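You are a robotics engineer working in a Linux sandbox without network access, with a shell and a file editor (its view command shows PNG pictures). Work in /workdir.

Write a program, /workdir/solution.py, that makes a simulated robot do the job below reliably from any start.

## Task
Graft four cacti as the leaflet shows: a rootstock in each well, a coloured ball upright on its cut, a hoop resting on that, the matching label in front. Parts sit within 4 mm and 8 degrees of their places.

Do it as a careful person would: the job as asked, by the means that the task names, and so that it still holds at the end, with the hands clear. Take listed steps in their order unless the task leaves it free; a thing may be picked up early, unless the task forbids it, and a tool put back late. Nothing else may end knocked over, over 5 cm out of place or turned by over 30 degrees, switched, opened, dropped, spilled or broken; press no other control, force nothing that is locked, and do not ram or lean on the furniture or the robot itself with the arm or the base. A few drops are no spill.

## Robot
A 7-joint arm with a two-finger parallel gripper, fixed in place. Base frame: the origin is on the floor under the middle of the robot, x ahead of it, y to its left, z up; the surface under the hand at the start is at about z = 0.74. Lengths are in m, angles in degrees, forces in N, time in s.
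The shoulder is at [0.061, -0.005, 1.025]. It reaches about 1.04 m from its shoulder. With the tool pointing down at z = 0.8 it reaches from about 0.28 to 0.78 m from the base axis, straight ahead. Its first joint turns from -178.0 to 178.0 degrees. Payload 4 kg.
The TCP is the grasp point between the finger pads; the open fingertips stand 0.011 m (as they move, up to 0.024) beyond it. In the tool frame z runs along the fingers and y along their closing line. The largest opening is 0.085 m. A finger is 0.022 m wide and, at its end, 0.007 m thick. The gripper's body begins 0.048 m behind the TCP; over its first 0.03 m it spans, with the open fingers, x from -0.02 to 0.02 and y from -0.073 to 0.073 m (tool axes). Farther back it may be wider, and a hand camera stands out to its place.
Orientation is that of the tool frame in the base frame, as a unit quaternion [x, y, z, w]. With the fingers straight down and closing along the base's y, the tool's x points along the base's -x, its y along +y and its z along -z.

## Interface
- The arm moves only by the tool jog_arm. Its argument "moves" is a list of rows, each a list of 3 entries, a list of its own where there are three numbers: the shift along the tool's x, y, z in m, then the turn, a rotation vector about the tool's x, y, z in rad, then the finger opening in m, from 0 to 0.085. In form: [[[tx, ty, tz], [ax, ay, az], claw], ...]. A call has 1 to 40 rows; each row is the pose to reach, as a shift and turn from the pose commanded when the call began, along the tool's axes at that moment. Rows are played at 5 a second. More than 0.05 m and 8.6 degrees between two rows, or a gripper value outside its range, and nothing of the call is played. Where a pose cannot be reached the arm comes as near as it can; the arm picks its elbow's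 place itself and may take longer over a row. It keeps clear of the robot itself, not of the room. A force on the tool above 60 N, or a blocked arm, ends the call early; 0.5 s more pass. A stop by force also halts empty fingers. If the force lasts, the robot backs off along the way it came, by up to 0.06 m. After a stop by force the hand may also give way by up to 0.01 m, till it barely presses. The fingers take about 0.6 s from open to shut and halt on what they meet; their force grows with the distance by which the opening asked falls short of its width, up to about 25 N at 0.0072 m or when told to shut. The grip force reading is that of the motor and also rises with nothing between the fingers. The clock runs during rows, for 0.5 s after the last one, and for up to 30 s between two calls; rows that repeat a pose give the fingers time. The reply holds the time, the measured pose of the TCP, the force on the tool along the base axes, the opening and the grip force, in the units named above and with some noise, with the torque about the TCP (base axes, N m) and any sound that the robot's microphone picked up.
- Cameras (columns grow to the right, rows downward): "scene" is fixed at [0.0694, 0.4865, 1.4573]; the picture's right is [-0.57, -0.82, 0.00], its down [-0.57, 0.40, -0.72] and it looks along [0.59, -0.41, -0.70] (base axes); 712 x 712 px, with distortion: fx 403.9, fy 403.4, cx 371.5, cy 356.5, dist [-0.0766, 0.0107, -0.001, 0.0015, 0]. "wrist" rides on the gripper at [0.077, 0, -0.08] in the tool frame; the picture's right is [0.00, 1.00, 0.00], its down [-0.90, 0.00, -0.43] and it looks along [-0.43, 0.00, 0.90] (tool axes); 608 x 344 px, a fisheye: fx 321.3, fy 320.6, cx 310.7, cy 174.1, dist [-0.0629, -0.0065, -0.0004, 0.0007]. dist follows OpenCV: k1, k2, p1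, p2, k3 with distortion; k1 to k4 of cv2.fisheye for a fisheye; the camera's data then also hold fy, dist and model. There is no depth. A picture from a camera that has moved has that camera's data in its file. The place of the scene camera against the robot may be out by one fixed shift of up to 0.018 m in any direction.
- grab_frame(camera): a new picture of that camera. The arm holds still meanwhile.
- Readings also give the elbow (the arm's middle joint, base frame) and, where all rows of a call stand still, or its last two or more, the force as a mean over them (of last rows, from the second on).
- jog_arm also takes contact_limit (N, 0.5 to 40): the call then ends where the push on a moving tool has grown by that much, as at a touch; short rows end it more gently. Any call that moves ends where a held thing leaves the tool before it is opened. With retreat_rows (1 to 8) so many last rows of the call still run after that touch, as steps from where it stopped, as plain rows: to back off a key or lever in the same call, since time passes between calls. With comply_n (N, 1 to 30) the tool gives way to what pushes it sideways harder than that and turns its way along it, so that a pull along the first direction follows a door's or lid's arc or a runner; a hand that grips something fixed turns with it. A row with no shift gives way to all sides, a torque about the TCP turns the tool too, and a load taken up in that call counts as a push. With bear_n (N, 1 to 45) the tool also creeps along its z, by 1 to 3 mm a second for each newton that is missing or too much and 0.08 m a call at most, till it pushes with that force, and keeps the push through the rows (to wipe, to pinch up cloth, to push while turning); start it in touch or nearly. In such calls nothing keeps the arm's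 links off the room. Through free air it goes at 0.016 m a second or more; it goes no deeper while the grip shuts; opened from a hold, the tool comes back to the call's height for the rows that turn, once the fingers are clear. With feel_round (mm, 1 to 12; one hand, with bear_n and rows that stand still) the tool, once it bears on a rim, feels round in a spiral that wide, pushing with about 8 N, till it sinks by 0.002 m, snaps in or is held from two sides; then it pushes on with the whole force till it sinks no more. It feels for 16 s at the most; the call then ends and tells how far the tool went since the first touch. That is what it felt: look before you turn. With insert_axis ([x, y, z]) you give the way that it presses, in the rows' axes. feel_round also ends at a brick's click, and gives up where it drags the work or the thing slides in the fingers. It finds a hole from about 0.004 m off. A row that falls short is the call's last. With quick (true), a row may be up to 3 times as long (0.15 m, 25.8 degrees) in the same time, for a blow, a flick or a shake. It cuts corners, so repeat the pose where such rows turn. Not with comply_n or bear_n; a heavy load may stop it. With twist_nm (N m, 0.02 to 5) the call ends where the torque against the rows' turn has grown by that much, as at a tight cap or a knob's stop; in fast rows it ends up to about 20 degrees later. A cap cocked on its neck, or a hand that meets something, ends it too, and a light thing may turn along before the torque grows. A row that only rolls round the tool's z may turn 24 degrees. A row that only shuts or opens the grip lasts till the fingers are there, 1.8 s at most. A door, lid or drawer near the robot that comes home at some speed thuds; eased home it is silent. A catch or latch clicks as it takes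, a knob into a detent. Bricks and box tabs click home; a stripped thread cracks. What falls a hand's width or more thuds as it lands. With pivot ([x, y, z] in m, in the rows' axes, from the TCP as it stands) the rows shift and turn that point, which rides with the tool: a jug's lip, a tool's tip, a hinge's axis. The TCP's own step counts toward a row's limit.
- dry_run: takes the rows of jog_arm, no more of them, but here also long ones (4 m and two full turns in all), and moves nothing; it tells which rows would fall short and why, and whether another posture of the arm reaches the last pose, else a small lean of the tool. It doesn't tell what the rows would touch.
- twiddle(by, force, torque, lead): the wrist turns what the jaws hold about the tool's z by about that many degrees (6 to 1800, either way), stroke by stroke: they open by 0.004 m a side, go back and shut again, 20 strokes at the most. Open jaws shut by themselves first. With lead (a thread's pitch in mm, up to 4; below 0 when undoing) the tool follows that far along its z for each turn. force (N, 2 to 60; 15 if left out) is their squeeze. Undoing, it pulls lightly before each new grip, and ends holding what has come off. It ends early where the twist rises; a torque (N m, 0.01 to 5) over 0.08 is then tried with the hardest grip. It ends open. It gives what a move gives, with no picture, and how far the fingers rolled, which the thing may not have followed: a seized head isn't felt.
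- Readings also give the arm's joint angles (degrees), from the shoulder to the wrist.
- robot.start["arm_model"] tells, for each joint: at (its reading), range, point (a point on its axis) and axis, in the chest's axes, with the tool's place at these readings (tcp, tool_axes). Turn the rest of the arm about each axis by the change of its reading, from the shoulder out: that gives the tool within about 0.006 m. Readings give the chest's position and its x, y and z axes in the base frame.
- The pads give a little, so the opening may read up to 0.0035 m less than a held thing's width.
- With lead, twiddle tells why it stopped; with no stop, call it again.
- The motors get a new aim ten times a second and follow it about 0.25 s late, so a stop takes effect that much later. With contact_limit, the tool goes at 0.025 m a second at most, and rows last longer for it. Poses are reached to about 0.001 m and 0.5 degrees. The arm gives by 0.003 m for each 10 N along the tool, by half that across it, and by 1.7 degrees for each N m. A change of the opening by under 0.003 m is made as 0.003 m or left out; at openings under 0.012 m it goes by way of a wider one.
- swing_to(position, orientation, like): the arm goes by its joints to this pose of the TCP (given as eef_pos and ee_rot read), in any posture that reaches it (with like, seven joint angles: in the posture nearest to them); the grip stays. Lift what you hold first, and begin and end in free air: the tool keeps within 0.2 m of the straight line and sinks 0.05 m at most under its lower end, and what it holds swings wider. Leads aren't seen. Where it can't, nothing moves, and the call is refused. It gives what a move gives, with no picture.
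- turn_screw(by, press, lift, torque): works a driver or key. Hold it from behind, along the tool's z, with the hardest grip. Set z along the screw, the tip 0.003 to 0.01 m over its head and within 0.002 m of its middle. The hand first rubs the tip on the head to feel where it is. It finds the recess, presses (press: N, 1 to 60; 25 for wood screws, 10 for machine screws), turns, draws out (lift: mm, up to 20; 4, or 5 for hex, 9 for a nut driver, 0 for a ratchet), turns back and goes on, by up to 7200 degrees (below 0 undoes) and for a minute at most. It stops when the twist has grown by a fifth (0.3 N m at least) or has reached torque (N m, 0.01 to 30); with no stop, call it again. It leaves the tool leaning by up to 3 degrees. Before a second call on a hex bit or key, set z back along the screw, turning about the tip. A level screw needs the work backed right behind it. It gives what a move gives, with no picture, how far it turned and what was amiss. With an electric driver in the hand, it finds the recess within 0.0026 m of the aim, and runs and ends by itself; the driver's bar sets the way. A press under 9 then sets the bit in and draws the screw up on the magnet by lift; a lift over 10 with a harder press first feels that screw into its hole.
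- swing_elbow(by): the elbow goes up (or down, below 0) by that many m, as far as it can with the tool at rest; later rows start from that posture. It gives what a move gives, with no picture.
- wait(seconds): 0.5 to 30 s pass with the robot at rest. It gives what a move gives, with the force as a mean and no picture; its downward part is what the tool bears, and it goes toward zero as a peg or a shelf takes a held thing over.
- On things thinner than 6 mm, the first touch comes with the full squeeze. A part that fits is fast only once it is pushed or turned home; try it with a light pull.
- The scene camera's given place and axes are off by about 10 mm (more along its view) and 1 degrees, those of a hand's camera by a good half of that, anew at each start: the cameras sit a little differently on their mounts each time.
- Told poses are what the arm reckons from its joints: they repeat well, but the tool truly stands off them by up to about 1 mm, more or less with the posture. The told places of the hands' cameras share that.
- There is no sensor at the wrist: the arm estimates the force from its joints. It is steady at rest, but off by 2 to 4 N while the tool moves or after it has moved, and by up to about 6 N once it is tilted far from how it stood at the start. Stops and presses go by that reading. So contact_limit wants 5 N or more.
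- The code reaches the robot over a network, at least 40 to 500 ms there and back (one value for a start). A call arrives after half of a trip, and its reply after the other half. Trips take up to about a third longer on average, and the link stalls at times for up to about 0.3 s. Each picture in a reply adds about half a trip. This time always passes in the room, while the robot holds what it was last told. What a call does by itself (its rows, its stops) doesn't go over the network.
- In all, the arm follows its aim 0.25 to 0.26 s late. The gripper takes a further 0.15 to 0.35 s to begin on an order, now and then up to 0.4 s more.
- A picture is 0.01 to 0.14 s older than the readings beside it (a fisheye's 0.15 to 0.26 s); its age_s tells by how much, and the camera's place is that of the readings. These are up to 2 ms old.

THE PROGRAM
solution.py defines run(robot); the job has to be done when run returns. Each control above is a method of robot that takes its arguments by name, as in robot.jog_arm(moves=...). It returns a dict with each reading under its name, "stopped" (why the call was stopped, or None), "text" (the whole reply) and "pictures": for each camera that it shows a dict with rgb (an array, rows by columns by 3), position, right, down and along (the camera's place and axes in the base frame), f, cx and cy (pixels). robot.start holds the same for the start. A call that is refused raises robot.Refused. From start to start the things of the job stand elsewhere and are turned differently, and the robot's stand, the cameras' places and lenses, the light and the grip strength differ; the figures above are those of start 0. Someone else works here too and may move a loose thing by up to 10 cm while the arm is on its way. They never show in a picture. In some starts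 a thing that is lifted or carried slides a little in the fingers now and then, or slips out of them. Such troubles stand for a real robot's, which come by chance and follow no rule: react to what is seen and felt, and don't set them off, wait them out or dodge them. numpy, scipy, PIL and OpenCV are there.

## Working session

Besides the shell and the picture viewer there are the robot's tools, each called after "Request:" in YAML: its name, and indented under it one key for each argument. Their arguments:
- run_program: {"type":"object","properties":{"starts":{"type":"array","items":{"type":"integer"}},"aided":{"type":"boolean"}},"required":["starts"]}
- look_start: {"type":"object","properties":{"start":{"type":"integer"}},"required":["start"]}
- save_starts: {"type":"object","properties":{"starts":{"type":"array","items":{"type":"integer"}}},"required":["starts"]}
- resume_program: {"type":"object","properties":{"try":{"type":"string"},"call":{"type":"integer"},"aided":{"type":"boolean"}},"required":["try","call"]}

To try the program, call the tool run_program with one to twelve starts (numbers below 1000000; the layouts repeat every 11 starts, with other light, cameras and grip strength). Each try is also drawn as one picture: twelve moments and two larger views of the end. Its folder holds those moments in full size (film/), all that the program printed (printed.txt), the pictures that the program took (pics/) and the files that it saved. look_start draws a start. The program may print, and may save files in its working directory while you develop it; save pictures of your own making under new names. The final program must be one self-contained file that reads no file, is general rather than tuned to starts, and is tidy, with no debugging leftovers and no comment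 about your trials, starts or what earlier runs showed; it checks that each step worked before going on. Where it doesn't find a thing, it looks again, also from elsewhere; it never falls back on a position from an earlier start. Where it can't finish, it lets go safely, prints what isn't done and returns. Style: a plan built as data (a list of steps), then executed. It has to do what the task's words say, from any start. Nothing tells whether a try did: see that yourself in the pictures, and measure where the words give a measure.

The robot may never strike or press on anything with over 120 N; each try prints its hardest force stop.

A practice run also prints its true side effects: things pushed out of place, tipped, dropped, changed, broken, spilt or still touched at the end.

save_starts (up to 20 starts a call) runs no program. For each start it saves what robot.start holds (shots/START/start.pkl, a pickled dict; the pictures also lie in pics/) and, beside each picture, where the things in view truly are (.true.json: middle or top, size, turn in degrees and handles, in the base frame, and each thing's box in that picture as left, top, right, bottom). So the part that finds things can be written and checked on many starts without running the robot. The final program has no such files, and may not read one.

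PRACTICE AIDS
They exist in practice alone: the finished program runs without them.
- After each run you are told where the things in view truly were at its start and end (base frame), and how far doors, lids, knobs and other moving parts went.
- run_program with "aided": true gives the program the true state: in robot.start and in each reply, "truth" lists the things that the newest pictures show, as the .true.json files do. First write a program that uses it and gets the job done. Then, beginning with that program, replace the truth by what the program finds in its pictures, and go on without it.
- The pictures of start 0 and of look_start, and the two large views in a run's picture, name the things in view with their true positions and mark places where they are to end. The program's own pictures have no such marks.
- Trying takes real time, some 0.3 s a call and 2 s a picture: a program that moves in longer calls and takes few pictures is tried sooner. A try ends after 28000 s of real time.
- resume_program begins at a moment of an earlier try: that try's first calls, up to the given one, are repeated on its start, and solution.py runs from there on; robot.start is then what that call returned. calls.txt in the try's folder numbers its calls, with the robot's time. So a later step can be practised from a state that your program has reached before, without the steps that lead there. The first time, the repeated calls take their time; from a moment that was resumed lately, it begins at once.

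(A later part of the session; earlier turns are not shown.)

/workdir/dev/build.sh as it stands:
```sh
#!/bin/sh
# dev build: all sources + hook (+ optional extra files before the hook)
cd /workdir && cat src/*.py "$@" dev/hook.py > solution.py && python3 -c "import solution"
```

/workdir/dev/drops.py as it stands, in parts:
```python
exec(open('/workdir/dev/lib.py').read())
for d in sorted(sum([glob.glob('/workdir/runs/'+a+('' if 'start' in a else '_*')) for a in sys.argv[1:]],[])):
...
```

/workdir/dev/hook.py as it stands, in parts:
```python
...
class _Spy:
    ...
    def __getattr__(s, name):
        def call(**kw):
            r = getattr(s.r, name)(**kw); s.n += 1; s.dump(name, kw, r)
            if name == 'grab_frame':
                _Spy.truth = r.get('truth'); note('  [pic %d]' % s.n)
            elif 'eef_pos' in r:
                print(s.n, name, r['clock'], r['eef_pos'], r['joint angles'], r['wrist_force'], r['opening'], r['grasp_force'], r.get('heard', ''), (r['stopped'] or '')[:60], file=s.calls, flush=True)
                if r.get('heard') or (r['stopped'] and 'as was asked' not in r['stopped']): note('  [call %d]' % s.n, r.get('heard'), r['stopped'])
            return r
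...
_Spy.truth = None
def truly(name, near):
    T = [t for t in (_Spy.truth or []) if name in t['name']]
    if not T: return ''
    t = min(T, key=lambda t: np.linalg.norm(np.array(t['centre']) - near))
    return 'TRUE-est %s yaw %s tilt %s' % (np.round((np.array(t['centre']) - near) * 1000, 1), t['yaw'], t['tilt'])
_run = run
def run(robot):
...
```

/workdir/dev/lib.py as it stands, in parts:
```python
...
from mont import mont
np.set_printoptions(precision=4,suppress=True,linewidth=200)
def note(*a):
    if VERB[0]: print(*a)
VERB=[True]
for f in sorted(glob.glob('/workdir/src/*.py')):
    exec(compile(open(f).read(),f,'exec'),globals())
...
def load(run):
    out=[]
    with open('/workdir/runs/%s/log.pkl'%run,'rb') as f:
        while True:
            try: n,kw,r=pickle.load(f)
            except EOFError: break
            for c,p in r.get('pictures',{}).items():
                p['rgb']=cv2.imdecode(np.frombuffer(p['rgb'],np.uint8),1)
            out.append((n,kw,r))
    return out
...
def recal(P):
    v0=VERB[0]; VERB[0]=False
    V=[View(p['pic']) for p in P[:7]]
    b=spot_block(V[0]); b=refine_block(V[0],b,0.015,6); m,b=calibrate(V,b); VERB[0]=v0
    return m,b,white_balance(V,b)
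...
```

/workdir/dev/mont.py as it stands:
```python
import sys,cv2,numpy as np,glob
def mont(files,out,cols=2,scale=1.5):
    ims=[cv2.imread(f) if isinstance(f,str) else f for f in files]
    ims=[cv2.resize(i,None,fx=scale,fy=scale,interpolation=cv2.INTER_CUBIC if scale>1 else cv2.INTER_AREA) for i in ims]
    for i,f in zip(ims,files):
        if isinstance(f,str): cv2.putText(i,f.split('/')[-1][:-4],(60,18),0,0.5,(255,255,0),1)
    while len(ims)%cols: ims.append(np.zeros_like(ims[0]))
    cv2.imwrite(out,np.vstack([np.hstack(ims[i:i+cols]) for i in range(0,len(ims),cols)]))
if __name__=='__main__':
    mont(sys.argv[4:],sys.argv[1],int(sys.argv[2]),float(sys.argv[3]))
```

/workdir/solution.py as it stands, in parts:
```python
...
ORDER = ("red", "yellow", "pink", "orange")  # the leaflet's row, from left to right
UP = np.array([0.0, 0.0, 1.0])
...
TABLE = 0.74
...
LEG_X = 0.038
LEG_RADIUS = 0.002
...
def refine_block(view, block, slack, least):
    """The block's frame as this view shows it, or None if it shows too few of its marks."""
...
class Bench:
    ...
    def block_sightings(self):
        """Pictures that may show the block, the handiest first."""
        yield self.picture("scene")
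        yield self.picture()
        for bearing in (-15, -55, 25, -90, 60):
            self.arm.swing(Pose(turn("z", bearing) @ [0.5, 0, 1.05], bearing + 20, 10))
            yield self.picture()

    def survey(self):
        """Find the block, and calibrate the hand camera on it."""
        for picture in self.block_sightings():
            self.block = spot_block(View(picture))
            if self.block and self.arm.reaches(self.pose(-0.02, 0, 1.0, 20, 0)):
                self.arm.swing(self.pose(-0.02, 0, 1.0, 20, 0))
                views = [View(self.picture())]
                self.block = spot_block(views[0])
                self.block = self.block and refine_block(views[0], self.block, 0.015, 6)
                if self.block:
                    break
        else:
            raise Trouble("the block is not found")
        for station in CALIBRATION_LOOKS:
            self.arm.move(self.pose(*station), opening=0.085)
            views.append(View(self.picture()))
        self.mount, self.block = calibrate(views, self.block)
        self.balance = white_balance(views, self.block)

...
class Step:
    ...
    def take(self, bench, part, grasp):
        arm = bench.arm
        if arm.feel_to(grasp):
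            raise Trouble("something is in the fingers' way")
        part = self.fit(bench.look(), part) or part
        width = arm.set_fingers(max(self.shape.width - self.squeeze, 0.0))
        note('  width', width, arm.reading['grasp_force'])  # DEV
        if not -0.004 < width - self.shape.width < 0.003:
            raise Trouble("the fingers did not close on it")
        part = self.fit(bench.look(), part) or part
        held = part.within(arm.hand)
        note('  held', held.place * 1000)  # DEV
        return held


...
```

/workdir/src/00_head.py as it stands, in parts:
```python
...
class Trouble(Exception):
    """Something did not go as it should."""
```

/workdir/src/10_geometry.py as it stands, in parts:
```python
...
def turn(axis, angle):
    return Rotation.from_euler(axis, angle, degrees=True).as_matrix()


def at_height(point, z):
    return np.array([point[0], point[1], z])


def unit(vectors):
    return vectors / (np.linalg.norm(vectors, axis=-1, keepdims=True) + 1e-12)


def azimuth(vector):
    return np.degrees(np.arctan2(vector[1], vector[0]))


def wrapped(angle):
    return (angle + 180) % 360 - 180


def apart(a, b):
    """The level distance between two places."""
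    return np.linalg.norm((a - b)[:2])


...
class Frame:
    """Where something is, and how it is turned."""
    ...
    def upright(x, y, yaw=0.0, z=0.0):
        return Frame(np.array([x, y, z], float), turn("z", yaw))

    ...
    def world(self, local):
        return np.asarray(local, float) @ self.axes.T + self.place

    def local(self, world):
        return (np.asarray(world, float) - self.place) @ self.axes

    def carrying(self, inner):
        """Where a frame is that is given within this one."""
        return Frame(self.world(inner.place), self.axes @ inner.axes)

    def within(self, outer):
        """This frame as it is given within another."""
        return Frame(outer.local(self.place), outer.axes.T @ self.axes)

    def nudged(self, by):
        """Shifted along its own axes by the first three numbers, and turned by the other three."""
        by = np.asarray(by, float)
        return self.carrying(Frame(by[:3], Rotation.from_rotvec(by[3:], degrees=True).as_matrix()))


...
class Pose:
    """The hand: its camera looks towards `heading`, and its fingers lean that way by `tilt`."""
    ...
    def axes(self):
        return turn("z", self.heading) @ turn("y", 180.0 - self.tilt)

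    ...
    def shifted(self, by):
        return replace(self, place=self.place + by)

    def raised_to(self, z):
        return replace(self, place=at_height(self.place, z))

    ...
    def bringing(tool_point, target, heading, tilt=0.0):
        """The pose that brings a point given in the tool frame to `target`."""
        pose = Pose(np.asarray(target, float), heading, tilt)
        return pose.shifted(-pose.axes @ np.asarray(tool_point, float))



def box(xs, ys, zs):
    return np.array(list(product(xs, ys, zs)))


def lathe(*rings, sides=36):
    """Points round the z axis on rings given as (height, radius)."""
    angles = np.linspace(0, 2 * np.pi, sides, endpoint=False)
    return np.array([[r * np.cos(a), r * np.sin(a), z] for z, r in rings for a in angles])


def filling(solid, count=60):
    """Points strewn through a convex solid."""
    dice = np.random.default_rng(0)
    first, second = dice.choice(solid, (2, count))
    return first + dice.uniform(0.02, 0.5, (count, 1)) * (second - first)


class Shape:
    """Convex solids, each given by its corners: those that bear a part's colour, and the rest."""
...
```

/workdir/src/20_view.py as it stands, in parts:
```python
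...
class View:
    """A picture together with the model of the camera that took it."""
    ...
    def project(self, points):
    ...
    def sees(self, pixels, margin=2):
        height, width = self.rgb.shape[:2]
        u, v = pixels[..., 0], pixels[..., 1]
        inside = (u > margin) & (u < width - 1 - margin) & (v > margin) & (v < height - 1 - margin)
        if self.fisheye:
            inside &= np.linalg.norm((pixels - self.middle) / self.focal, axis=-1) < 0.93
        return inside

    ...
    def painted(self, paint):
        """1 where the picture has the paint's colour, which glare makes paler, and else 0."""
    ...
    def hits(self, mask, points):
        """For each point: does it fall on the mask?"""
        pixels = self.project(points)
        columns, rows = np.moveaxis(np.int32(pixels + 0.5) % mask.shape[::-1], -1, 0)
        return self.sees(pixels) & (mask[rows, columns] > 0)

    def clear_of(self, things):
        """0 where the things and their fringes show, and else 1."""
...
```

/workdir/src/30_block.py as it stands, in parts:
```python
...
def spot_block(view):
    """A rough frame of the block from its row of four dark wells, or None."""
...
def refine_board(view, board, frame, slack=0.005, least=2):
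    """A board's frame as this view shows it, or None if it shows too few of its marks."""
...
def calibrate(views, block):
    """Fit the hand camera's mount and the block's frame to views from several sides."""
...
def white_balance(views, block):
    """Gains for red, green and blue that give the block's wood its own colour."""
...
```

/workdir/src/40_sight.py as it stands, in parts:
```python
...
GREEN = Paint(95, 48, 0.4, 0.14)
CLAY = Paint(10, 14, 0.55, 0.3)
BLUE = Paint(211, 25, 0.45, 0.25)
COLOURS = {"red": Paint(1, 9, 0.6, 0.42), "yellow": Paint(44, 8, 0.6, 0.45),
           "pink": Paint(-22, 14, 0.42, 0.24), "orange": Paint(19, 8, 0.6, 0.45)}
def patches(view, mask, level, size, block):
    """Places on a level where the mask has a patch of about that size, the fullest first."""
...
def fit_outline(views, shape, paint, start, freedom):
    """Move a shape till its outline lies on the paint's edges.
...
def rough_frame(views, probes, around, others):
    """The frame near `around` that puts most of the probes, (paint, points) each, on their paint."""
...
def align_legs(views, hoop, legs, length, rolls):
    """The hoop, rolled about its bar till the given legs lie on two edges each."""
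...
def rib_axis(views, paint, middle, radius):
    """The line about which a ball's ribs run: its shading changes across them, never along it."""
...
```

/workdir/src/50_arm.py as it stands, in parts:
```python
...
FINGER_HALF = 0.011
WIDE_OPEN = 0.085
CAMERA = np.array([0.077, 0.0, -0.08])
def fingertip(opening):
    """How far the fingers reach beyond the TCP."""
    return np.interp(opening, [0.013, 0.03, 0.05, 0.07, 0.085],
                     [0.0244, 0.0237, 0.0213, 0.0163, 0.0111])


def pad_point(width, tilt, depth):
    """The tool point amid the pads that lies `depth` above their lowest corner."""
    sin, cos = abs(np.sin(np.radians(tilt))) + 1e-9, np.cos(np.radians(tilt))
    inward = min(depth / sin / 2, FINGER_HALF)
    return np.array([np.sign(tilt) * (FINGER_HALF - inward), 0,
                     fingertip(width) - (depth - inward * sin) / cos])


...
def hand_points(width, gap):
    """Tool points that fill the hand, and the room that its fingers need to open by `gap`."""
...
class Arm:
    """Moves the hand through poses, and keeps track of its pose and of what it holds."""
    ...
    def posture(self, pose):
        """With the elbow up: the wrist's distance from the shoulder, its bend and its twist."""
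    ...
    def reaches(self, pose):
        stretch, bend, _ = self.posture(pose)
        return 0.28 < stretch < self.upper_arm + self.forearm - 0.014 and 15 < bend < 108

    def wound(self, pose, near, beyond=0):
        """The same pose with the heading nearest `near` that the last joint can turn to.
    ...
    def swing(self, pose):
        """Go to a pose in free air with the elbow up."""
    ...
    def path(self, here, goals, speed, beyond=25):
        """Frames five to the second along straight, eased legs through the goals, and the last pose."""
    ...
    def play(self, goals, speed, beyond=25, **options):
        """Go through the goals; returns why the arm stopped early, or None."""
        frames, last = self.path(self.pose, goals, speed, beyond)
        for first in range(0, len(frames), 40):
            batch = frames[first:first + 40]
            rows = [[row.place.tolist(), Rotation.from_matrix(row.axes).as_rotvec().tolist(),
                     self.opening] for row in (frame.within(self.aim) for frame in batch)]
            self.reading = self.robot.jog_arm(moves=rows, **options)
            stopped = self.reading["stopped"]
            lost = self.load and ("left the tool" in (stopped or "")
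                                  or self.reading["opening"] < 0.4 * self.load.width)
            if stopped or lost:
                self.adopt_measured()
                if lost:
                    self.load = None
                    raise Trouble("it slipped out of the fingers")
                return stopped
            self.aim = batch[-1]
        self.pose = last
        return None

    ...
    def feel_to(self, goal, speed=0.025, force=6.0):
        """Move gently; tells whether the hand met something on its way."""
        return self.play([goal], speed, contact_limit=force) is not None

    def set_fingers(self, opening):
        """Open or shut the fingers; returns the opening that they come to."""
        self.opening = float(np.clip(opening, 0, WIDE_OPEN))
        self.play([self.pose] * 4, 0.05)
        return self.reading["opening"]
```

```bash
cd /workdir && python3 - <<'E'
s=open('src/50_arm.py').read()
s=s.replace('''self.reading["opening"] < 0.4 * self.load.width)''','''self.reading["opening"] < self.opening + 0.001)''')
open('src/50_arm.py','w').write(s)
E
cat > src/60_bench.py <<'E'


# ---------------------------------------------------------------- the bench

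TRAVEL_HEIGHTS = (0.94, 0.92, 0.90)

# Hand poses in the block's frame, as x, y, z, heading and tilt.
FIRST_LOOK = (-0.02, 0.0, 1.0, 20, 0)
CALIBRATION_LOOKS = [(0.0, 0.0, 0.87, 15, 5), (-0.02, 0.0, 0.88, 90, 0),
                     (-0.04, 0.0, 0.87, 180, 0), (-0.02, 0.02, 0.89, 270, 10),
                     (-0.02, 0.0, 0.93, 120, -15), (-0.02, -0.02, 0.93, 10, 20)]


@dataclass(frozen=True, eq=False)
class Thing:
    """A part or a board at a known place."""
    kind: object
    frame: Frame

    @property
    def stands(self):
        return self.frame.lean < self.kind.most_lean

    def distance(self, points):
        return self.kind.shape.distance(self.frame.local(points))


class Bench:
    """The robot, and what it knows about its camera and the things on the table."""

    def __init__(self, robot):
        self.robot = robot
        self.arm = Arm(robot)
        self.mount, self.balance = np.zeros(6), np.ones(3)
        self.boards = {}
        self.seated = {}
        self.loose = []

    @property
    def block(self):
        return self.boards[BLOCK]

    @property
    def parts(self):
        return [*self.seated.values(), *self.loose]

    def pose(self, x, y, z, heading, tilt, board=BLOCK):
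        return Pose(self.boards[board].world([x, y, z]), self.boards[board].yaw + heading, tilt)

    def picture(self, camera="wrist"):
        return self.robot.grab_frame(camera=camera)["pictures"][camera]

    def look(self):
        return View(self.picture(), self.mount, self.balance)

    def looks(self, poses, beyond=25):
        """Views from each of the poses that the arm can reach."""
        for pose in filter(self.arm.reaches, poses):
            self.travel(pose, WIDE_OPEN, beyond)
            yield self.look()

    def block_sightings(self):
        """Pictures that may show the block, the handiest first."""
        yield self.picture("scene")
        yield self.picture()
        for bearing in (-15, -55, 25, -90, 60):
            self.arm.swing(Pose(turn("z", bearing) @ [0.5, 0, 1.05], bearing + 20, 10))
            yield self.picture()

    def find_block(self):
        """Find the block, and calibrate the hand camera on it."""
        for picture in self.block_sightings():
            self.boards[BLOCK] = spot_block(View(picture))
            if self.block and self.arm.reaches(self.pose(*FIRST_LOOK)):
                self.arm.swing(self.pose(*FIRST_LOOK))
                views = [self.look()]
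                rough = spot_block(views[0])
                self.boards[BLOCK] = rough and refine_board(views[0], BLOCK, rough, 0.015, 6)
                if self.block:
                    break
        else:
            raise Trouble("the block is not found")
        for station in CALIBRATION_LOOKS:
            if self.arm.reaches(self.pose(*station)):
                self.arm.move(self.pose(*station), beyond=0)
                views.append(self.look())
        self.mount, self.boards[BLOCK] = calibrate(views, self.block)
        self.balance = white_balance(views, self.block)

    def rooms(self, points):
        """How near the points come to the table and to each thing on it."""
        things = [*(Thing(*board) for board in self.boards.items()), *self.parts]
        return np.array([min(points[:, 2].min() - TABLE, Shape.NEAR),
                         *(thing.distance(points) for thing in things)])

    def overhang(self, points):
        """How far the points reach into the space behind the block, where the leaflet leans."""
        x, _, z = self.block.local(points).T
        return max(np.max(x - 0.10 - 0.65 * (z - TABLE)), 0.0)

    def cost(self, pose, tool_points):
        """How cramped and awkward a pose is; infinite if it can't be taken."""
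        above = pose.raised_to(max(pose.place[2] + 0.06, TRAVEL_HEIGHTS[-1]))
        if not (self.arm.reaches(pose) and self.arm.reaches(above)):
            return np.inf
        points = pose.frame.world(tool_points)
        rooms, twist = self.rooms(points), self.arm.posture(pose)[2]
        if rooms.min() < -0.002:
            return np.inf
        return (np.sum(np.maximum(0.004 - rooms, 0) + 0.3 * (Shape.NEAR - rooms))
                + 0.2 * self.overhang(points) + 5e-5 * abs(pose.tilt) + 1e-5 * abs(twist % 360 - 90))

    def vantage(self, target, camera):
        """A pose that puts the camera at a place with the target in its view, or None."""
        def suits(pose):
            x, y, z = (target - camera) @ pose.axes
            return (5 < azimuth([z, -x]) < 33 and abs(azimuth([z, y])) < 32 and self.arm.reaches(pose)
                    and 10 < self.arm.posture(pose)[2] % 360 < 340
                    and not self.overhang(pose.frame.world(hand_points(WIDE_OPEN, 0))))

        poses = (Pose.bringing(CAMERA, camera, self.block.yaw + heading, tilt)
                 for heading in (60, 30, 90, 0, 120, -30, 150, 180, -60, 210)
                 for tilt in (10, 0, 20, -10, 30, 40))
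        return next(filter(suits, poses), None)

    def looks_round(self, target):
        """Views of a place from above and from four sides, as far as the arm reaches."""
        outward = turn("z", azimuth(target))
        ring = np.array([[-0.12, -0.12, 0], [-0.12, 0.12, 0], [0, 0, 0], [0.09, 0.09, 0], [0.09, -0.09, 0]])
        for back in (0.0, -0.05, 0.05, -0.1, 0.1, 0.15, 0.2, 0.25):
            cameras = at_height(target, 1.02) + (ring - [back, 0, 0]) @ outward.T
            poses = [pose for camera in cameras if (pose := self.vantage(target, camera))]
            if len(poses) >= 4:
                return list(self.looks(poses, beyond=0))
        return []

    def above(self, pose):
        """The pose, raised till the hand is clear of all that stands on the table."""
        raised = [pose.raised_to(max(z, pose.place[2])) for z in TRAVEL_HEIGHTS]
        return next(filter(self.arm.reaches, raised), raised[-1])

    def travel(self, goal, opening, beyond=0):
        """Take the empty hand up, across and down to a pose."""
        if self.arm.pose.place[2] < self.above(self.arm.pose).place[2] - 0.002:
            self.arm.move(self.above(self.arm.pose))
        self.arm.opening = opening
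        self.arm.move(self.above(goal), goal, beyond=beyond)

    def carry(self, goal, corners):
        """Take the held part round corners (x, y in the block's frame) to a pose, as low as is safe."""
        here, load = self.arm.pose, self.arm.load
        part = load.held.world(load.part.shape.points)

        def is_clear(hand):
            sagging = hand.world(part) - load.part.slide * UP
            return self.rooms(np.concatenate([hand.world(load.hand), sagging])).min() > 0.003

        for lift in load.part.hover + np.arange(0, 0.2, 0.006):
            first = here.shifted(lift * UP)
            last = goal.raised_to(max(goal.place[2], first.place[2]))
            way = [pose.shifted(at_height(self.block.world([*corner, 0])
                                          - pose.frame.world(load.held.place), 0))
                   for corner, pose in zip(corners, np.repeat([first, last], len(corners) // 2))]
            if all(map(is_clear, self.arm.path(first, [*way, last], 0.05)[0])):
                break
        note('  carry lift', lift, first, last)  # DEV
        self.arm.move(first, speed=0.05)
        self.arm.move(*way, last, goal, speed=0.12)
E
cat > src/70_parts.py <<'E'


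# ---------------------------------------------------------------- the parts

LANE = -0.145  # parts travel along this line, over the bare table in front of the boards
LEVEL_SHIFTS = (0.02, 0.02, 0, 0, 0, 0)
ANY_WAY = (0.01, 0.01, 0.01, 15, 15, 15)


@dataclass(frozen=True)
class Grip:
    """The pose in which a part is taken, its frame within the hand, and its width there."""
    part: object
    pose: Pose
    held: Frame
    width: float
    grazing: bool = False

    @property
    def hand(self):
        return hand_points(self.width, self.part.gap)

    def setting(self, seat, heading, tilt):
        """The pose that puts the part's foot where it is when it stands at `seat`."""
        foot = -self.part.foot * UP
        return Pose.bringing(self.held.world(foot), seat.world(foot), heading, tilt)

    @property
    def upright_tilt(self):
        """The hand's tilt at which the part is upright."""
        x, _, z = self.held.axes[:, 2]
        return azimuth([-z, -x])

    def standing(self, seat, spin):
        """The pose that stands the part at `seat`, turned by `spin`."""
        yaw = Pose(np.zeros(3), 0, self.upright_tilt).frame.carrying(self.held).yaw
        return self.setting(seat, seat.yaw + spin - yaw, self.upright_tilt)

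    def laying(self, place, direction):
        """The pose that lays the part on the table at `place`, with its top towards `direction`."""
        side = np.sign(self.upright_tilt - self.pose.tilt)
        pose = Pose(np.zeros(3), direction + 90 - 90 * side,
                    self.upright_tilt - side * self.part.lying_lean)
        lying = pose.frame.carrying(self.held)
        lowest = lying.world(self.part.shape.points)[:, 2].min()
        return pose.shifted(place - at_height(lying.world(self.part.middle), lowest))


@dataclass(frozen=True)
class Part:
    """A kind of part, drawn with z up about the point where it is gripped.

    That point is `foot` above its lower end and, when seated, `height` above the board, into
    which the part then reaches by `depth`. It may sag by `slide` in the fingers, which open by
    `gap` on either side of it and are shut by `squeeze` beyond its width.
    """
    colour: str = ""

    most_lean = 8

    def __str__(self):
        return f"{self.colour} {type(self).__name__.lower()}".strip()

    @property
    def paint(self):
        return COLOURS[self.colour]

    @property
    def probes(self):
        return [(self.paint, np.concatenate([filling(solid) for solid in self.shape.coloured]))]

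    @property
    def middle(self):
        return (self.shape.low + self.shape.high) / 2

    @property
    def hover(self):
        return self.depth + self.slide + 0.004

    def seat(self, board, frame, index):
        return frame.nudged([0, board.row[index], board.top + self.height, 0, 0, 0])

    def shows(self, view, frame):
        """The share of the part that has its colour in the picture."""
        paint, points = self.probes[0]
        return view.hits(view.painted(paint), frame.world(points)).mean()

    def fit(self, views, guess, freedom):
        """The part's frame from its outline, or None if that is not seen near the guess."""
        frame, support = fit_outline(views, self.shape, self.paint, guess, freedom)
        note('   fit', self, len(views), frame, support, 'moved', (frame.place - guess.place) * 1000, truly(self, frame))  # DEV
        return frame if support > self.least_support else None

    def sits(self, views, seat, slack=0.0):
        """The part's frame if the views show it at its seat, and else None."""
        if max(self.shows(view, seat) for view in views) < 0.2:
            return None
        frame = self.fit(views, seat, (0.01, 0.01, 0.002, 0, 0, 0))
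        return frame if frame and np.linalg.norm(frame.place - seat.place) < self.play + slack else None

    def make_out(self, views, around, others):
        """The frame of a part that is somewhere near `around` in any attitude, or None."""
        return self.fit(views, rough_frame(views, self.probes, around, others), ANY_WAY)

    def confirm(self, view, thing):
        """The thing's frame if a closer view still shows it, and else None."""
        return thing.frame

    def remeasure(self, bench):
        """Update where the held part is in the hand."""

    def grip(self, frame, point, tool_point, width, heading, tilt, grazing=False):
        pose = Pose.bringing(tool_point, frame.world(point), heading, tilt)
        return Grip(self, pose, frame.within(pose.frame), width, grazing)

    def fallen_grips(self, frame):
        """Grips across the part's length, in which tilting the hand brings it upright."""
        top = azimuth(frame.axes[:, 2])
        return [grip for heading, tilt in product((top, top + 180), range(-55, 56, 5))
                for grip in self.holds(frame, heading, tilt)]

    def corners(self, start, end):
        """The way between two frames, all given in the block's frame."""
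        return [(min(x, LANE), y) for x, y, _ in (start.place, end.place)]


class Plant(Part):
    """A round part that stands free on the table."""
    spins = range(0, 360, 15)

    def spot(self, view, block, others):
        """The parts of this kind that the view shows standing on the table, the clearest first."""
        paint, points = self.probes[0]
        z, found = TABLE + self.foot, []
        for place in patches(view, view.painted(paint) * view.clear_of(others),
                             z + points[:, 2].mean(), (0.02, 0.02), block):
            frame, support = fit_outline([view], self.shape, self.paint,
                                         Frame.upright(*place[:2], 0, z), LEVEL_SHIFTS)
            if support > self.least_support + 0.15 and self.shows(view, frame) > 0.4:
                found.append((support, frame))
        return [frame for _, frame in sorted(found, key=lambda pair: -pair[0])]

    def confirm(self, view, thing):
        frame = self.fit([view], thing.frame, LEVEL_SHIFTS) if thing.stands else None
        note('   shows', self.shows(view, frame or thing.frame))  # DEV
        return (frame or thing.frame) if self.shows(view, frame or thing.frame) > 0.45 else None

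    def standing_grips(self, frame):
        return [self.grip(frame, np.zeros(3), pad_point(self.width, tilt, self.slide), self.width,
                          heading, tilt)
                for heading, tilt in product(range(0, 360, 10), self.tilts)]

    def holds(self, frame, heading, tilt):
        tool_point = [0, 0, fingertip(self.width) - 0.6 * self.slide]
        yield self.grip(frame, np.zeros(3), tool_point, self.width, heading, tilt)

    def put_in(self, bench, board, index):
        """Lower the held part on to its seat."""
        arm = bench.arm
        frame = refine_board(bench.look(), board, bench.boards[board], least=3) or bench.boards[board]
        note('  board', (frame.place - bench.boards[board].place) * 1000, truly(self, arm.hand.carrying(arm.load.held)))  # DEV
        goal = arm.load.setting(self.seat(board, frame, index), arm.pose.heading, arm.pose.tilt)
        arm.move(goal.shifted(self.hover * UP), speed=0.04)
        met = (arm.feel_to(goal.shifted(self.slide * UP), 0.015)
               or arm.feel_to(goal.shifted(-0.004 * UP), 0.005, 5))
        note('  met', met, (arm.hand.place - goal.place) * 1000)  # DEV
        if not met or arm.hand.place[2] > goal.place[2] + self.slide + 0.003:
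            raise Trouble("it does not come to rest on its seat")


class Rootstock(Plant):
    CACTUS = lathe((0.0, 0.017), (0.045, 0.017), sides=12)
    shape = Shape((lathe((-0.045, 0.020), (0.0, 0.0247)), lathe((-0.0002, 0.0247), (0.0, 0.0247))),
                  (CACTUS,))
    paint, least_support = CLAY, 0.25
    probes = [(GREEN, filling(CACTUS * [0.6, 0.6, 0.7] + 0.005 * UP)),
              (CLAY, lathe(*((z, 0.023 + 0.1 * z) for z in (-0.04, -0.027, -0.014, -0.002)), sides=12))]
    foot, height, depth, play, lying_lean = 0.045, 0.019, 0.026, 0.004, 84
    width, slide, gap, squeeze = 0.050, 0.016, 0.008, 0.006
    tilts = (0, 10, 20, 26, 32, 40, -10, -20, -26, -32, -40)

    def corners(self, start, end):
        return []


class Ball(Plant):
    shape = Shape((lathe((-0.011, 0.010), (-0.006, 0.0133), (0.0, 0.0145), (0.006, 0.0133),
                         (0.011, 0.010), (0.0145, 0.004)),))
    least_support, most_lean = 0.35, 25
    foot, height, depth, play, lying_lean = 0.011, 0.075, 0.0, 0.003, 60
    width, slide, gap, squeeze = 0.030, 0.009, 0.007, 0.005
    tilts = (0, 10, 20, 30, -10, -20, -30)

    def make_out(self, views, around, others):
        rough = rough_frame(views, self.probes, around, others)
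        frame = self.fit(views, rough, ANY_WAY)
        if frame is None:
            return None
        axis = rib_axis(views, self.paint, frame.place, self.width / 2 - 0.001)
        guesses = [Frame(frame.place, turn("z", azimuth(top)) @ turn("y", np.degrees(np.arccos(top[2]))))
                   for top in (axis, -axis) if top[2] > -0.8]
        fits = [fit_outline(views, self.shape, self.paint, guess, (0.01, 0.01, 0.01, 0, 0, 0))
                for guess in guesses]
        note('   ball', fits)  # DEV
        return max(fits, key=lambda fit: fit[1])[0]


class Peg(Part):
    """A part that stands only in the holes of a board."""
    SEARCH = 0.0025 * np.array([[0, 0, 0], [0, 0, 0], [1, 0, 0], [-1, 0, 0], [0, 1, 0], [0, -1, 0],
                                [1, 1, 0], [-1, -1, 0], [2, -1, 0], [-2, 1, 0]])
    spins = (0, 180)
    squeeze = 0.014

    def holds(self, frame, heading, tilt):
        for point, width in self.handles(frame):
            heights = frame.world(point)[2] - np.array([TABLE, RACK.top, BLOCK.top])
            for depth in set(np.minimum(0.8 * heights[heights > 0], 0.008)):
                yield self.grip(frame, point, pad_point(width, tilt, depth), width, heading, tilt,
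                                grazing=depth < 0.003)

    def settle(self, bench, board):
        """With the held part's foot on the board, learn how far it has sagged in the fingers."""
        arm = bench.arm
        frame = arm.hand.carrying(arm.load.held)
        frame = replace(frame, place=at_height(frame.place, board.top + self.foot))
        note('  settle', (frame.within(arm.hand).place - arm.load.held.place) * 1000)  # DEV
        arm.load = replace(arm.load, held=frame.within(arm.hand))

    def put_in(self, bench, board, index):
        """Feel the held part into its holes."""
        arm, heading, tilt = bench.arm, bench.arm.pose.heading, bench.arm.pose.tilt
        for attempt, offset in enumerate(self.SEARCH):
            if attempt < 2:
                view = bench.look()
                self.remeasure(arm, view, board)
                frame = refine_board(view, board, bench.boards[board]) or bench.boards[board]
                note('  board', (frame.place - bench.boards[board].place) * 1000, truly(self, arm.hand.carrying(arm.load.held)))  # DEV
            goal = arm.load.setting(self.seat(board, frame, index), heading, tilt)
            goal = goal.shifted(frame.axes @ offset)
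            above = goal.shifted((self.depth + 0.005 if attempt else self.hover) * UP)
            arm.move(above.raised_to(max(above.place[2], arm.pose.place[2])), above, speed=0.04)
            if not arm.feel_to(goal.shifted((self.depth - 0.007) * UP), 0.006):
                break
            note('  !! missed', (arm.hand.place - goal.place) * 1000, arm.reading['wrist_force'])  # DEV
            arm.move(above, speed=0.04)
            if attempt == 0:
                beside = above.shifted(frame.axes @ self.bare_wood(board))
                arm.move(beside, speed=0.04)
                if arm.feel_to(beside.shifted(-(self.slide + 0.012) * UP), 0.006):
                    self.settle(bench, board)
                arm.move(arm.pose.raised_to(above.place[2]), above, speed=0.04)
        else:
            raise Trouble("it does not find its holes")
        met = arm.feel_to(goal.shifted(0.004 * UP), 0.01)
        if not met and self.press:
            arm.feel_to(goal.shifted(-self.press * UP), 0.004, 5)
        note('  met', met, (arm.hand.place - goal.place) * 1000)  # DEV


class Hoop(Peg):
    shape = Shape((box((-0.0457, 0.0457), (-0.0069, 0.0069), (-0.007, 0.004)),),
                  (lathe((-0.013, 0.011), (-0.007, 0.011), sides=12),
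                   *(lathe((-0.130, LEG_RADIUS), (0.0, LEG_RADIUS), sides=6) + [x, 0, 0]
                     for x in (-LEG_X, LEG_X))))
    paint, least_support = BLUE, 0.4
    foot, height, depth, play, lying_lean = 0.130, 0.104, 0.026, 0.010, 86
    slide, gap, press = 0.022, 0.009, 0.004

    def make_out(self, views, around, others):
        frame = rough_frame(views, self.probes, around, others)
        for rolls in (np.arange(0, 360, 0.7), np.arange(-5, 5, 0.2)):
            frame = self.fit(views, frame, (0.01, 0.01, 0.01, 0, 15, 15))
            if frame is None:
                return None
            frame = align_legs(views, frame, (-LEG_X, LEG_X), 0.095, rolls)
        return frame

    def remeasure(self, arm, view, board):
        frame = arm.hand.carrying(arm.load.held)
        frame = self.fit([view], frame, (0.01, 0.01, 0, 0, 0, 5)) or frame
        legs = [-LEG_X] if arm.load.width > 0.01 else [-np.sign(frame.local(arm.hand.place)[0]) * LEG_X]
        frame = align_legs([view], frame, legs, self.foot - 0.006, np.arange(-7, 7.01, 0.2))
        arm.load = replace(arm.load, held=frame.within(arm.hand))

    def bar_grip(self, frame, tilt):
        """The grip on the bar just in front of the pad."""
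        lean = np.radians(tilt)
        ahead = 0.012 + 0.012 * np.tan(lean) + FINGER_HALF / np.cos(lean)
        return self.grip(frame, [-ahead, 0, 0], [0, 0, 0.007], 0.016, frame.yaw, tilt)

    def standing_grips(self, frame):
        return [self.bar_grip(frame, tilt) for tilt in range(10, 45, 3)]

    def handles(self, frame):
        return [([x, 0, z], 2 * LEG_RADIUS) for x in (-LEG_X, LEG_X) for z in (-0.05, -0.065)]

    def bare_wood(self, board):
        return [0, -0.04 if board is BLOCK else 0.01, 0]

    def settle(self, bench, board):
        """Let a hoop that is held by its bar level itself on its two feet, and grip it anew."""
        arm = bench.arm
        super().settle(bench, board)
        if arm.load.width > 0.01:
            frame, tilt, arm.load = arm.hand.carrying(arm.load.held), arm.load.pose.tilt, None
            arm.set_fingers(0.026)
            seen = self.fit([bench.look()], frame, LEVEL_SHIFTS) or frame
            frame = Frame.upright(*frame.world([frame.local(seen.place)[0], 0, -self.foot])[:2],
                                  frame.yaw, frame.place[2])
            grip = self.bar_grip(frame, tilt)
            arm.move(grip.pose, speed=0.01)
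            close_on(arm, grip)

    def corners(self, start, end):
        """An upright hoop leaves and enters the row between the plants or beside the block."""
        if max(start.lean, end.lean) > self.most_lean:
            return super().corners(start, end)
        (x0, y0, _), (x1, y1, _) = start.place, end.place
        way, limit = np.sign(y1 - y0), BLOCK.half_length + 0.03
        out, back = np.clip([y0 + 0.04 * way, y1 - 0.04 * way], -limit, limit)
        return [(x0, out), (LANE, out), (LANE, back), (x1, back)] if (back - out) * way > 0.05 else []


class Label(Peg):
    shape = Shape((box((-0.001, 0.001), (-0.017, 0.017), (-0.012, 0.012)),
                   box((-0.001, 0.001), (-0.006, 0.006), (-0.051, -0.012))))
    least_support = 0.35
    foot, height, depth, play, lying_lean = 0.052, 0.032, 0.020, 0.004, 90
    slide, gap, press = 0.020, 0.0055, 0.0

    def seat(self, board, frame, index):
        return super().seat(board, frame, index).nudged([board.slot_x, 0, 0, 0, 0, 0])

    def make_out(self, views, around, others):
        frame = super().make_out(views, around, others)
        for level in (TABLE, RACK.top, BLOCK.top):
            if frame and abs(frame.place[2] - level - 0.001) < 0.003 and abs(frame.axes[2, 0]) > 0.99:
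                flat = turn("z", azimuth(frame.axes[:, 2])) @ turn("y", 90)
                return Frame(at_height(frame.place, level + 0.001), flat)
        return frame

    def remeasure(self, arm, view, board):
        """The camera sees a held label edge on, which tells nothing."""

    def standing_grips(self, frame):
        """By its faces, with the hand leaning so that it fits between two hoops."""
        return [self.grip(frame, [0, 0.0095, -0.011], [0, 0, fingertip(0)], 0.002, frame.yaw - 90, 19)]

    def handles(self, frame):
        on_edge = abs(frame.axes[2, 1]) > abs(frame.axes[2, 0])
        return [([0, 0, z], 0.002 if on_edge else width) for z, width in ((0.0, 0.034), (-0.035, 0.012))]

    def bare_wood(self, board):
        return [-0.008, 0, 0]
E
python3 - <<'E'
s=open('/workdir/src/70_parts.py').read()
s=s.replace('''    def remeasure(self, bench):
        """Update where the held part is in the hand."""

''','')
open('/workdir/src/70_parts.py','w').write(s)
E
cat > src/80_handling.py <<'E'


# ---------------------------------------------------------------- handling

# Places in the block's frame where a part may be set down on the table.
SPOTS = np.array([[-0.19, -0.2, TABLE], [-0.19, 0.0, TABLE], [-0.19, 0.2, TABLE],
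                  [-0.08, 0.30, TABLE], [0.02, 0.28, TABLE]])
HANDY = 95  # a part is laid with its top turned this far from the direction away from the robot


@dataclass(frozen=True)
class Berth:
    """A pose in which the held part can be let go, on the table or at a (board, index)."""
    pose: Pose
    socket: tuple = ()


def seat_berths(bench, grip, sockets, spins):
    return [Berth(grip.standing(grip.part.seat(board, bench.boards[board], index), spin), (board, index))
            for board, index in sockets for spin in spins]


def store_berths(bench, grip):
    """Where a part can stand until it is needed: a plant on the table, the others in the rack."""
    part = grip.part
    if isinstance(part, Plant):
        return [Berth(grip.standing(bench.block.nudged([*spot + part.foot * UP, 0, 0, 0]), spin))
                for spot in SPOTS for spin in range(0, 360, 30)]
    seats = [part.seat(RACK, bench.boards[RACK], index) for index in range(len(RACK.row))]
    free = [(RACK, index) for index, seat in enumerate(seats)
            if all(np.linalg.norm(seat.place - thing.frame.place) > 0.015 for thing in bench.loose)]
    return seat_berths(bench, grip, free, part.spins)


def table_berths(bench, grip):
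    """Where a fallen part can be laid so that it is handy to stand up."""
    return [Berth(grip.laying(place, azimuth(place) + HANDY)) for place in bench.block.world(SPOTS)]


def is_laid_out(bench, thing):
    middle, top = thing.frame.world(thing.kind.middle), azimuth(thing.frame.axes[:, 2])
    return any(apart(middle, place) < 0.03 and abs(wrapped(top - azimuth(place) - HANDY)) < 20
               for place in bench.block.world(SPOTS))


def best_berth(bench, grip, berths):
    """The roomiest and nearest of the berths, or None if none can be used."""
    points = np.concatenate([grip.hand, grip.held.world(grip.part.shape.points)])

    def cost(berth):
        return (bench.cost(berth.pose, grip.hand if berth.socket else points)
                + 0.02 * apart(berth.pose.place, grip.pose.place))

    best = min(berths, key=cost, default=None)
    return best if best and cost(best) < np.inf else None


def close_on(arm, grip):
    width = arm.set_fingers(grip.width - grip.part.squeeze)
    note('  width', width, arm.reading['grasp_force'], arm.reading['wrist_force'])  # DEV
    if not max(grip.width - 0.0038, 0.001) < width < grip.width + 0.003:
        raise Trouble("the fingers did not close on it")
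    arm.load = grip


def pick(bench, thing, grip):
    arm, part = bench.arm, thing.kind
    bench.travel(grip.pose.shifted((0.04 + part.shape.high[2]) * UP), grip.width + 2 * part.gap)
    frame = part.confirm(bench.look(), thing)
    if frame is None:
        raise Trouble("it is no longer there")
    pose = grip.pose.shifted(frame.place - thing.frame.place)
    arm.move(pose.raised_to(arm.pose.place[2]), speed=0.05)
    if arm.feel_to(pose.shifted(0.004 * grip.grazing * UP)) and arm.hand.place[2] > pose.place[2] + 0.003:
        raise Trouble("something is in the fingers' way")
    if grip.grazing:
        arm.feel_to(pose.shifted(-0.005 * UP), 0.002, 5)
        note('  grazed', (arm.hand.place - pose.place) * 1000, arm.reading['wrist_force'])  # DEV
    close_on(arm, grip)
    if isinstance(part, Plant) and thing.stands:
        held = (part.fit([bench.look()], frame, LEVEL_SHIFTS) or frame).within(arm.hand)
        if np.linalg.norm(held.place - grip.held.place) < 0.005:
            arm.load = replace(grip, held=Frame(held.place * [1, 0, 1], grip.held.axes))


def release(arm, opening):
    """Open the fingers and draw them back along themselves."""
    arm.load = None
    arm.set_fingers(opening)
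    arm.move(arm.pose.shifted(-0.045 * arm.pose.axes[:, 2]), speed=0.05)


def deliver(bench, berth):
    """Take the held part to a berth and leave it there."""
    arm, part, held = bench.arm, bench.arm.load.part, bench.arm.load.held
    start, end = (pose.frame.carrying(held).within(bench.block) for pose in (arm.pose, berth.pose))
    bench.carry(berth.pose.shifted(part.hover * UP), part.corners(start, end))
    if berth.socket:
        part.put_in(bench, *berth.socket)
    else:
        arm.feel_to(berth.pose.shifted(-0.01 * UP), 0.006, 5)
        note('  down', (arm.hand.place - berth.pose.place) * 1000)  # DEV
    release(arm, arm.load.width + 2 * part.gap)


def relocate(bench, thing, berths_for):
    """Move a thing to one of the berths for its grip; tells whether there was a way to."""
    part = thing.kind
    grips = part.standing_grips(thing.frame) if thing.stands else part.fallen_grips(thing.frame)
    costs = np.array([bench.cost(grip.pose, grip.hand) for grip in grips])
    loose, bench.loose = bench.loose, [other for other in bench.loose if other is not thing]
    for index in np.argsort(costs)[:np.isfinite(costs).sum()]:
        berth = best_berth(bench, grips[index], berths_for(bench, grips[index]))
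        if berth:
            note('  relocate', part, thing.frame, grips[index].pose, grips[index].width, costs[index], berth.pose, berth.socket[1:])  # DEV
            pick(bench, thing, grips[index])
            deliver(bench, berth)
            return True
    note('  no way', part, thing.frame, np.isfinite(costs).sum())  # DEV
    bench.loose = loose
    return False


def let_go(bench):
    """After a mishap, put away what the hand holds and draw back."""
    arm = bench.arm
    try:
        berth = arm.load and best_berth(bench, arm.load, store_berths(bench, arm.load))
        if berth:
            deliver(bench, berth)
            return
    except Trouble as trouble:
        print(f"While putting a part away: {trouble}.")
    try:
        if arm.load:
            arm.feel_to(arm.pose.raised_to(TABLE), 0.015)
        release(arm, max(arm.opening, arm.reading["opening"] + 0.012 * (arm.reading["grasp_force"] > 3)))
    except Trouble as trouble:
        print(f"While letting go: {trouble}.")
E
cat > src/85_stock.py <<'E'


# ---------------------------------------------------------------- taking stock

# Hand poses as x, y, z, heading and tilt, in the frame of the block or, for RACK_LOOK, the rack.
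BLOCK_LOOKS = [(-0.06, 0.07, 0.95, 0, 22), (-0.06, -0.07, 0.95, 0, 22)]
RACK_LOOK = (-0.06, 0.01, 0.96, 0, 20)
RACK_SEARCH = [(-0.05, -0.33, 0.96, 0, 20), (-0.05, -0.25, 1.02, -30, 15), (-0.05, 0.33, 0.96, 20, 20)]
PLANT_SEARCH = [(-0.02, 0.29, 0.98, 25, 8), (-0.10, 0.30, 0.98, 100, 0), (0.04, 0.27, 0.97, 60, 10),
                (-0.16, 0.30, 0.98, 40, 0)]
TABLE_SEARCH = box((-0.16, 0.0, 0.14), (-0.4, -0.2, 0.0, 0.2, 0.42), (TABLE,))


def missing(bench):
    """How many of each kind of part are neither seated nor known to lie anywhere."""
    return Counter(step.part for step in PLAN) - Counter(thing.kind for thing in bench.parts)


def find_rack(bench):
    """Find the rack by the labels and hoops that stand in it."""
    for view in bench.looks(bench.pose(*station) for station in RACK_SEARCH):
        bars = patches(view, view.painted(BLUE), RACK.top + Hoop.height, (0.09, 0.014), bench.block)
        if len(bars) >= len(RACK.row):
            rack = Frame.upright(*np.mean(bars[:len(RACK.row)], 0)[:2], bench.block.yaw)
            pairs = racked(view, rack, slack=0.01)
            shifts = [frame.place - thing.frame.place for thing, frame in pairs if thing.kind != Hoop()]
            note('  rack', rack, np.array(shifts) * 1000)  # DEV
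            if len(shifts) >= 2:
                bench.boards[RACK] = replace(rack, place=rack.place + at_height(np.median(shifts, 0), 0))
                bench.loose += [thing for thing, _ in racked(view, bench.boards[RACK])]
                return
    raise Trouble("the rack is not found")


def racked(view, rack, slack=0.002):
    """The things that stand in the rack's places, each with its frame as seen."""
    pegs = dict.fromkeys(step.part for step in PLAN if isinstance(step.part, Peg))
    things = [Thing(part, part.seat(RACK, rack, index)) for part in pegs for index in range(len(RACK.row))]
    return [(thing, frame) for thing in things if (frame := thing.kind.sits([view], thing.frame, slack))]


def find_plants(bench):
    """Find the rootstocks and balls that stand ready on the table."""
    for view in bench.looks(bench.pose(*station) for station in PLANT_SEARCH):
        for part in missing(bench):
            for frame in part.spot(view, bench.block, bench.parts) if isinstance(part, Plant) else []:
                if missing(bench)[part] and all(apart(frame.place, thing.frame.place) > 0.03
                                                for thing in bench.parts):
                    bench.loose.append(Thing(part, frame))
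                    note('  spotted', part, frame, truly(part, frame))  # DEV
        if not any(isinstance(part, Plant) for part in missing(bench)):
            return


def check_block(bench):
    """See which steps are done."""
    views = list(bench.looks(bench.pose(*station) for station in BLOCK_LOOKS))
    frames = {step: step.part.sits(views, step.part.seat(BLOCK, bench.block, step.well),
                                   0.0015 * (step in bench.seated)) for step in PLAN}
    bench.seated = {step: Thing(step.part, frame) for step, frame in frames.items() if frame}


def check_rack(bench):
    """See what is left in the rack."""
    for view in bench.looks([bench.pose(*RACK_LOOK, board=RACK)]):
        bench.boards[RACK] = refine_board(view, RACK, bench.boards[RACK], least=4) or bench.boards[RACK]
        note('  rack', bench.boards[RACK].within(bench.block))  # DEV
        bench.loose = [thing for thing in bench.loose if isinstance(thing.kind, Plant) or not thing.stands]
        bench.loose += [thing for thing, _ in racked(view, bench.boards[RACK])]


def check_plants(bench):
    """Forget the plants that are no longer where they stood."""
    def is_gone(thing, view):
        x, _, z = bench.arm.hand.local(thing.frame.place) - CAMERA
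        in_view = view.sees(view.project(thing.frame.place), 30) and azimuth([z, -x]) < 35
        return in_view and thing.kind.shows(view, thing.frame) < 0.1

    for view in bench.looks([bench.pose(*PLANT_SEARCH[1])]):
        bench.loose = [thing for thing in bench.loose
                       if not (isinstance(thing.kind, Plant) and is_gone(thing, view))]


def examine(bench, part, place):
    """The part as it stands or lies near a place, seen from all round, or None."""
    views = bench.looks_round(place)
    frame = part.make_out(views, place, bench.parts) if views else None
    note('  examined', part, place, frame, frame and truly(part, frame))  # DEV
    if frame is None or any(thing.distance(frame.place[None]) < 0.001 for thing in bench.parts):
        return None
    if frame.lean < part.most_lean:
        yaw = bench.block.yaw + (frame.yaw - bench.block.yaw + 90) % 180 - 90
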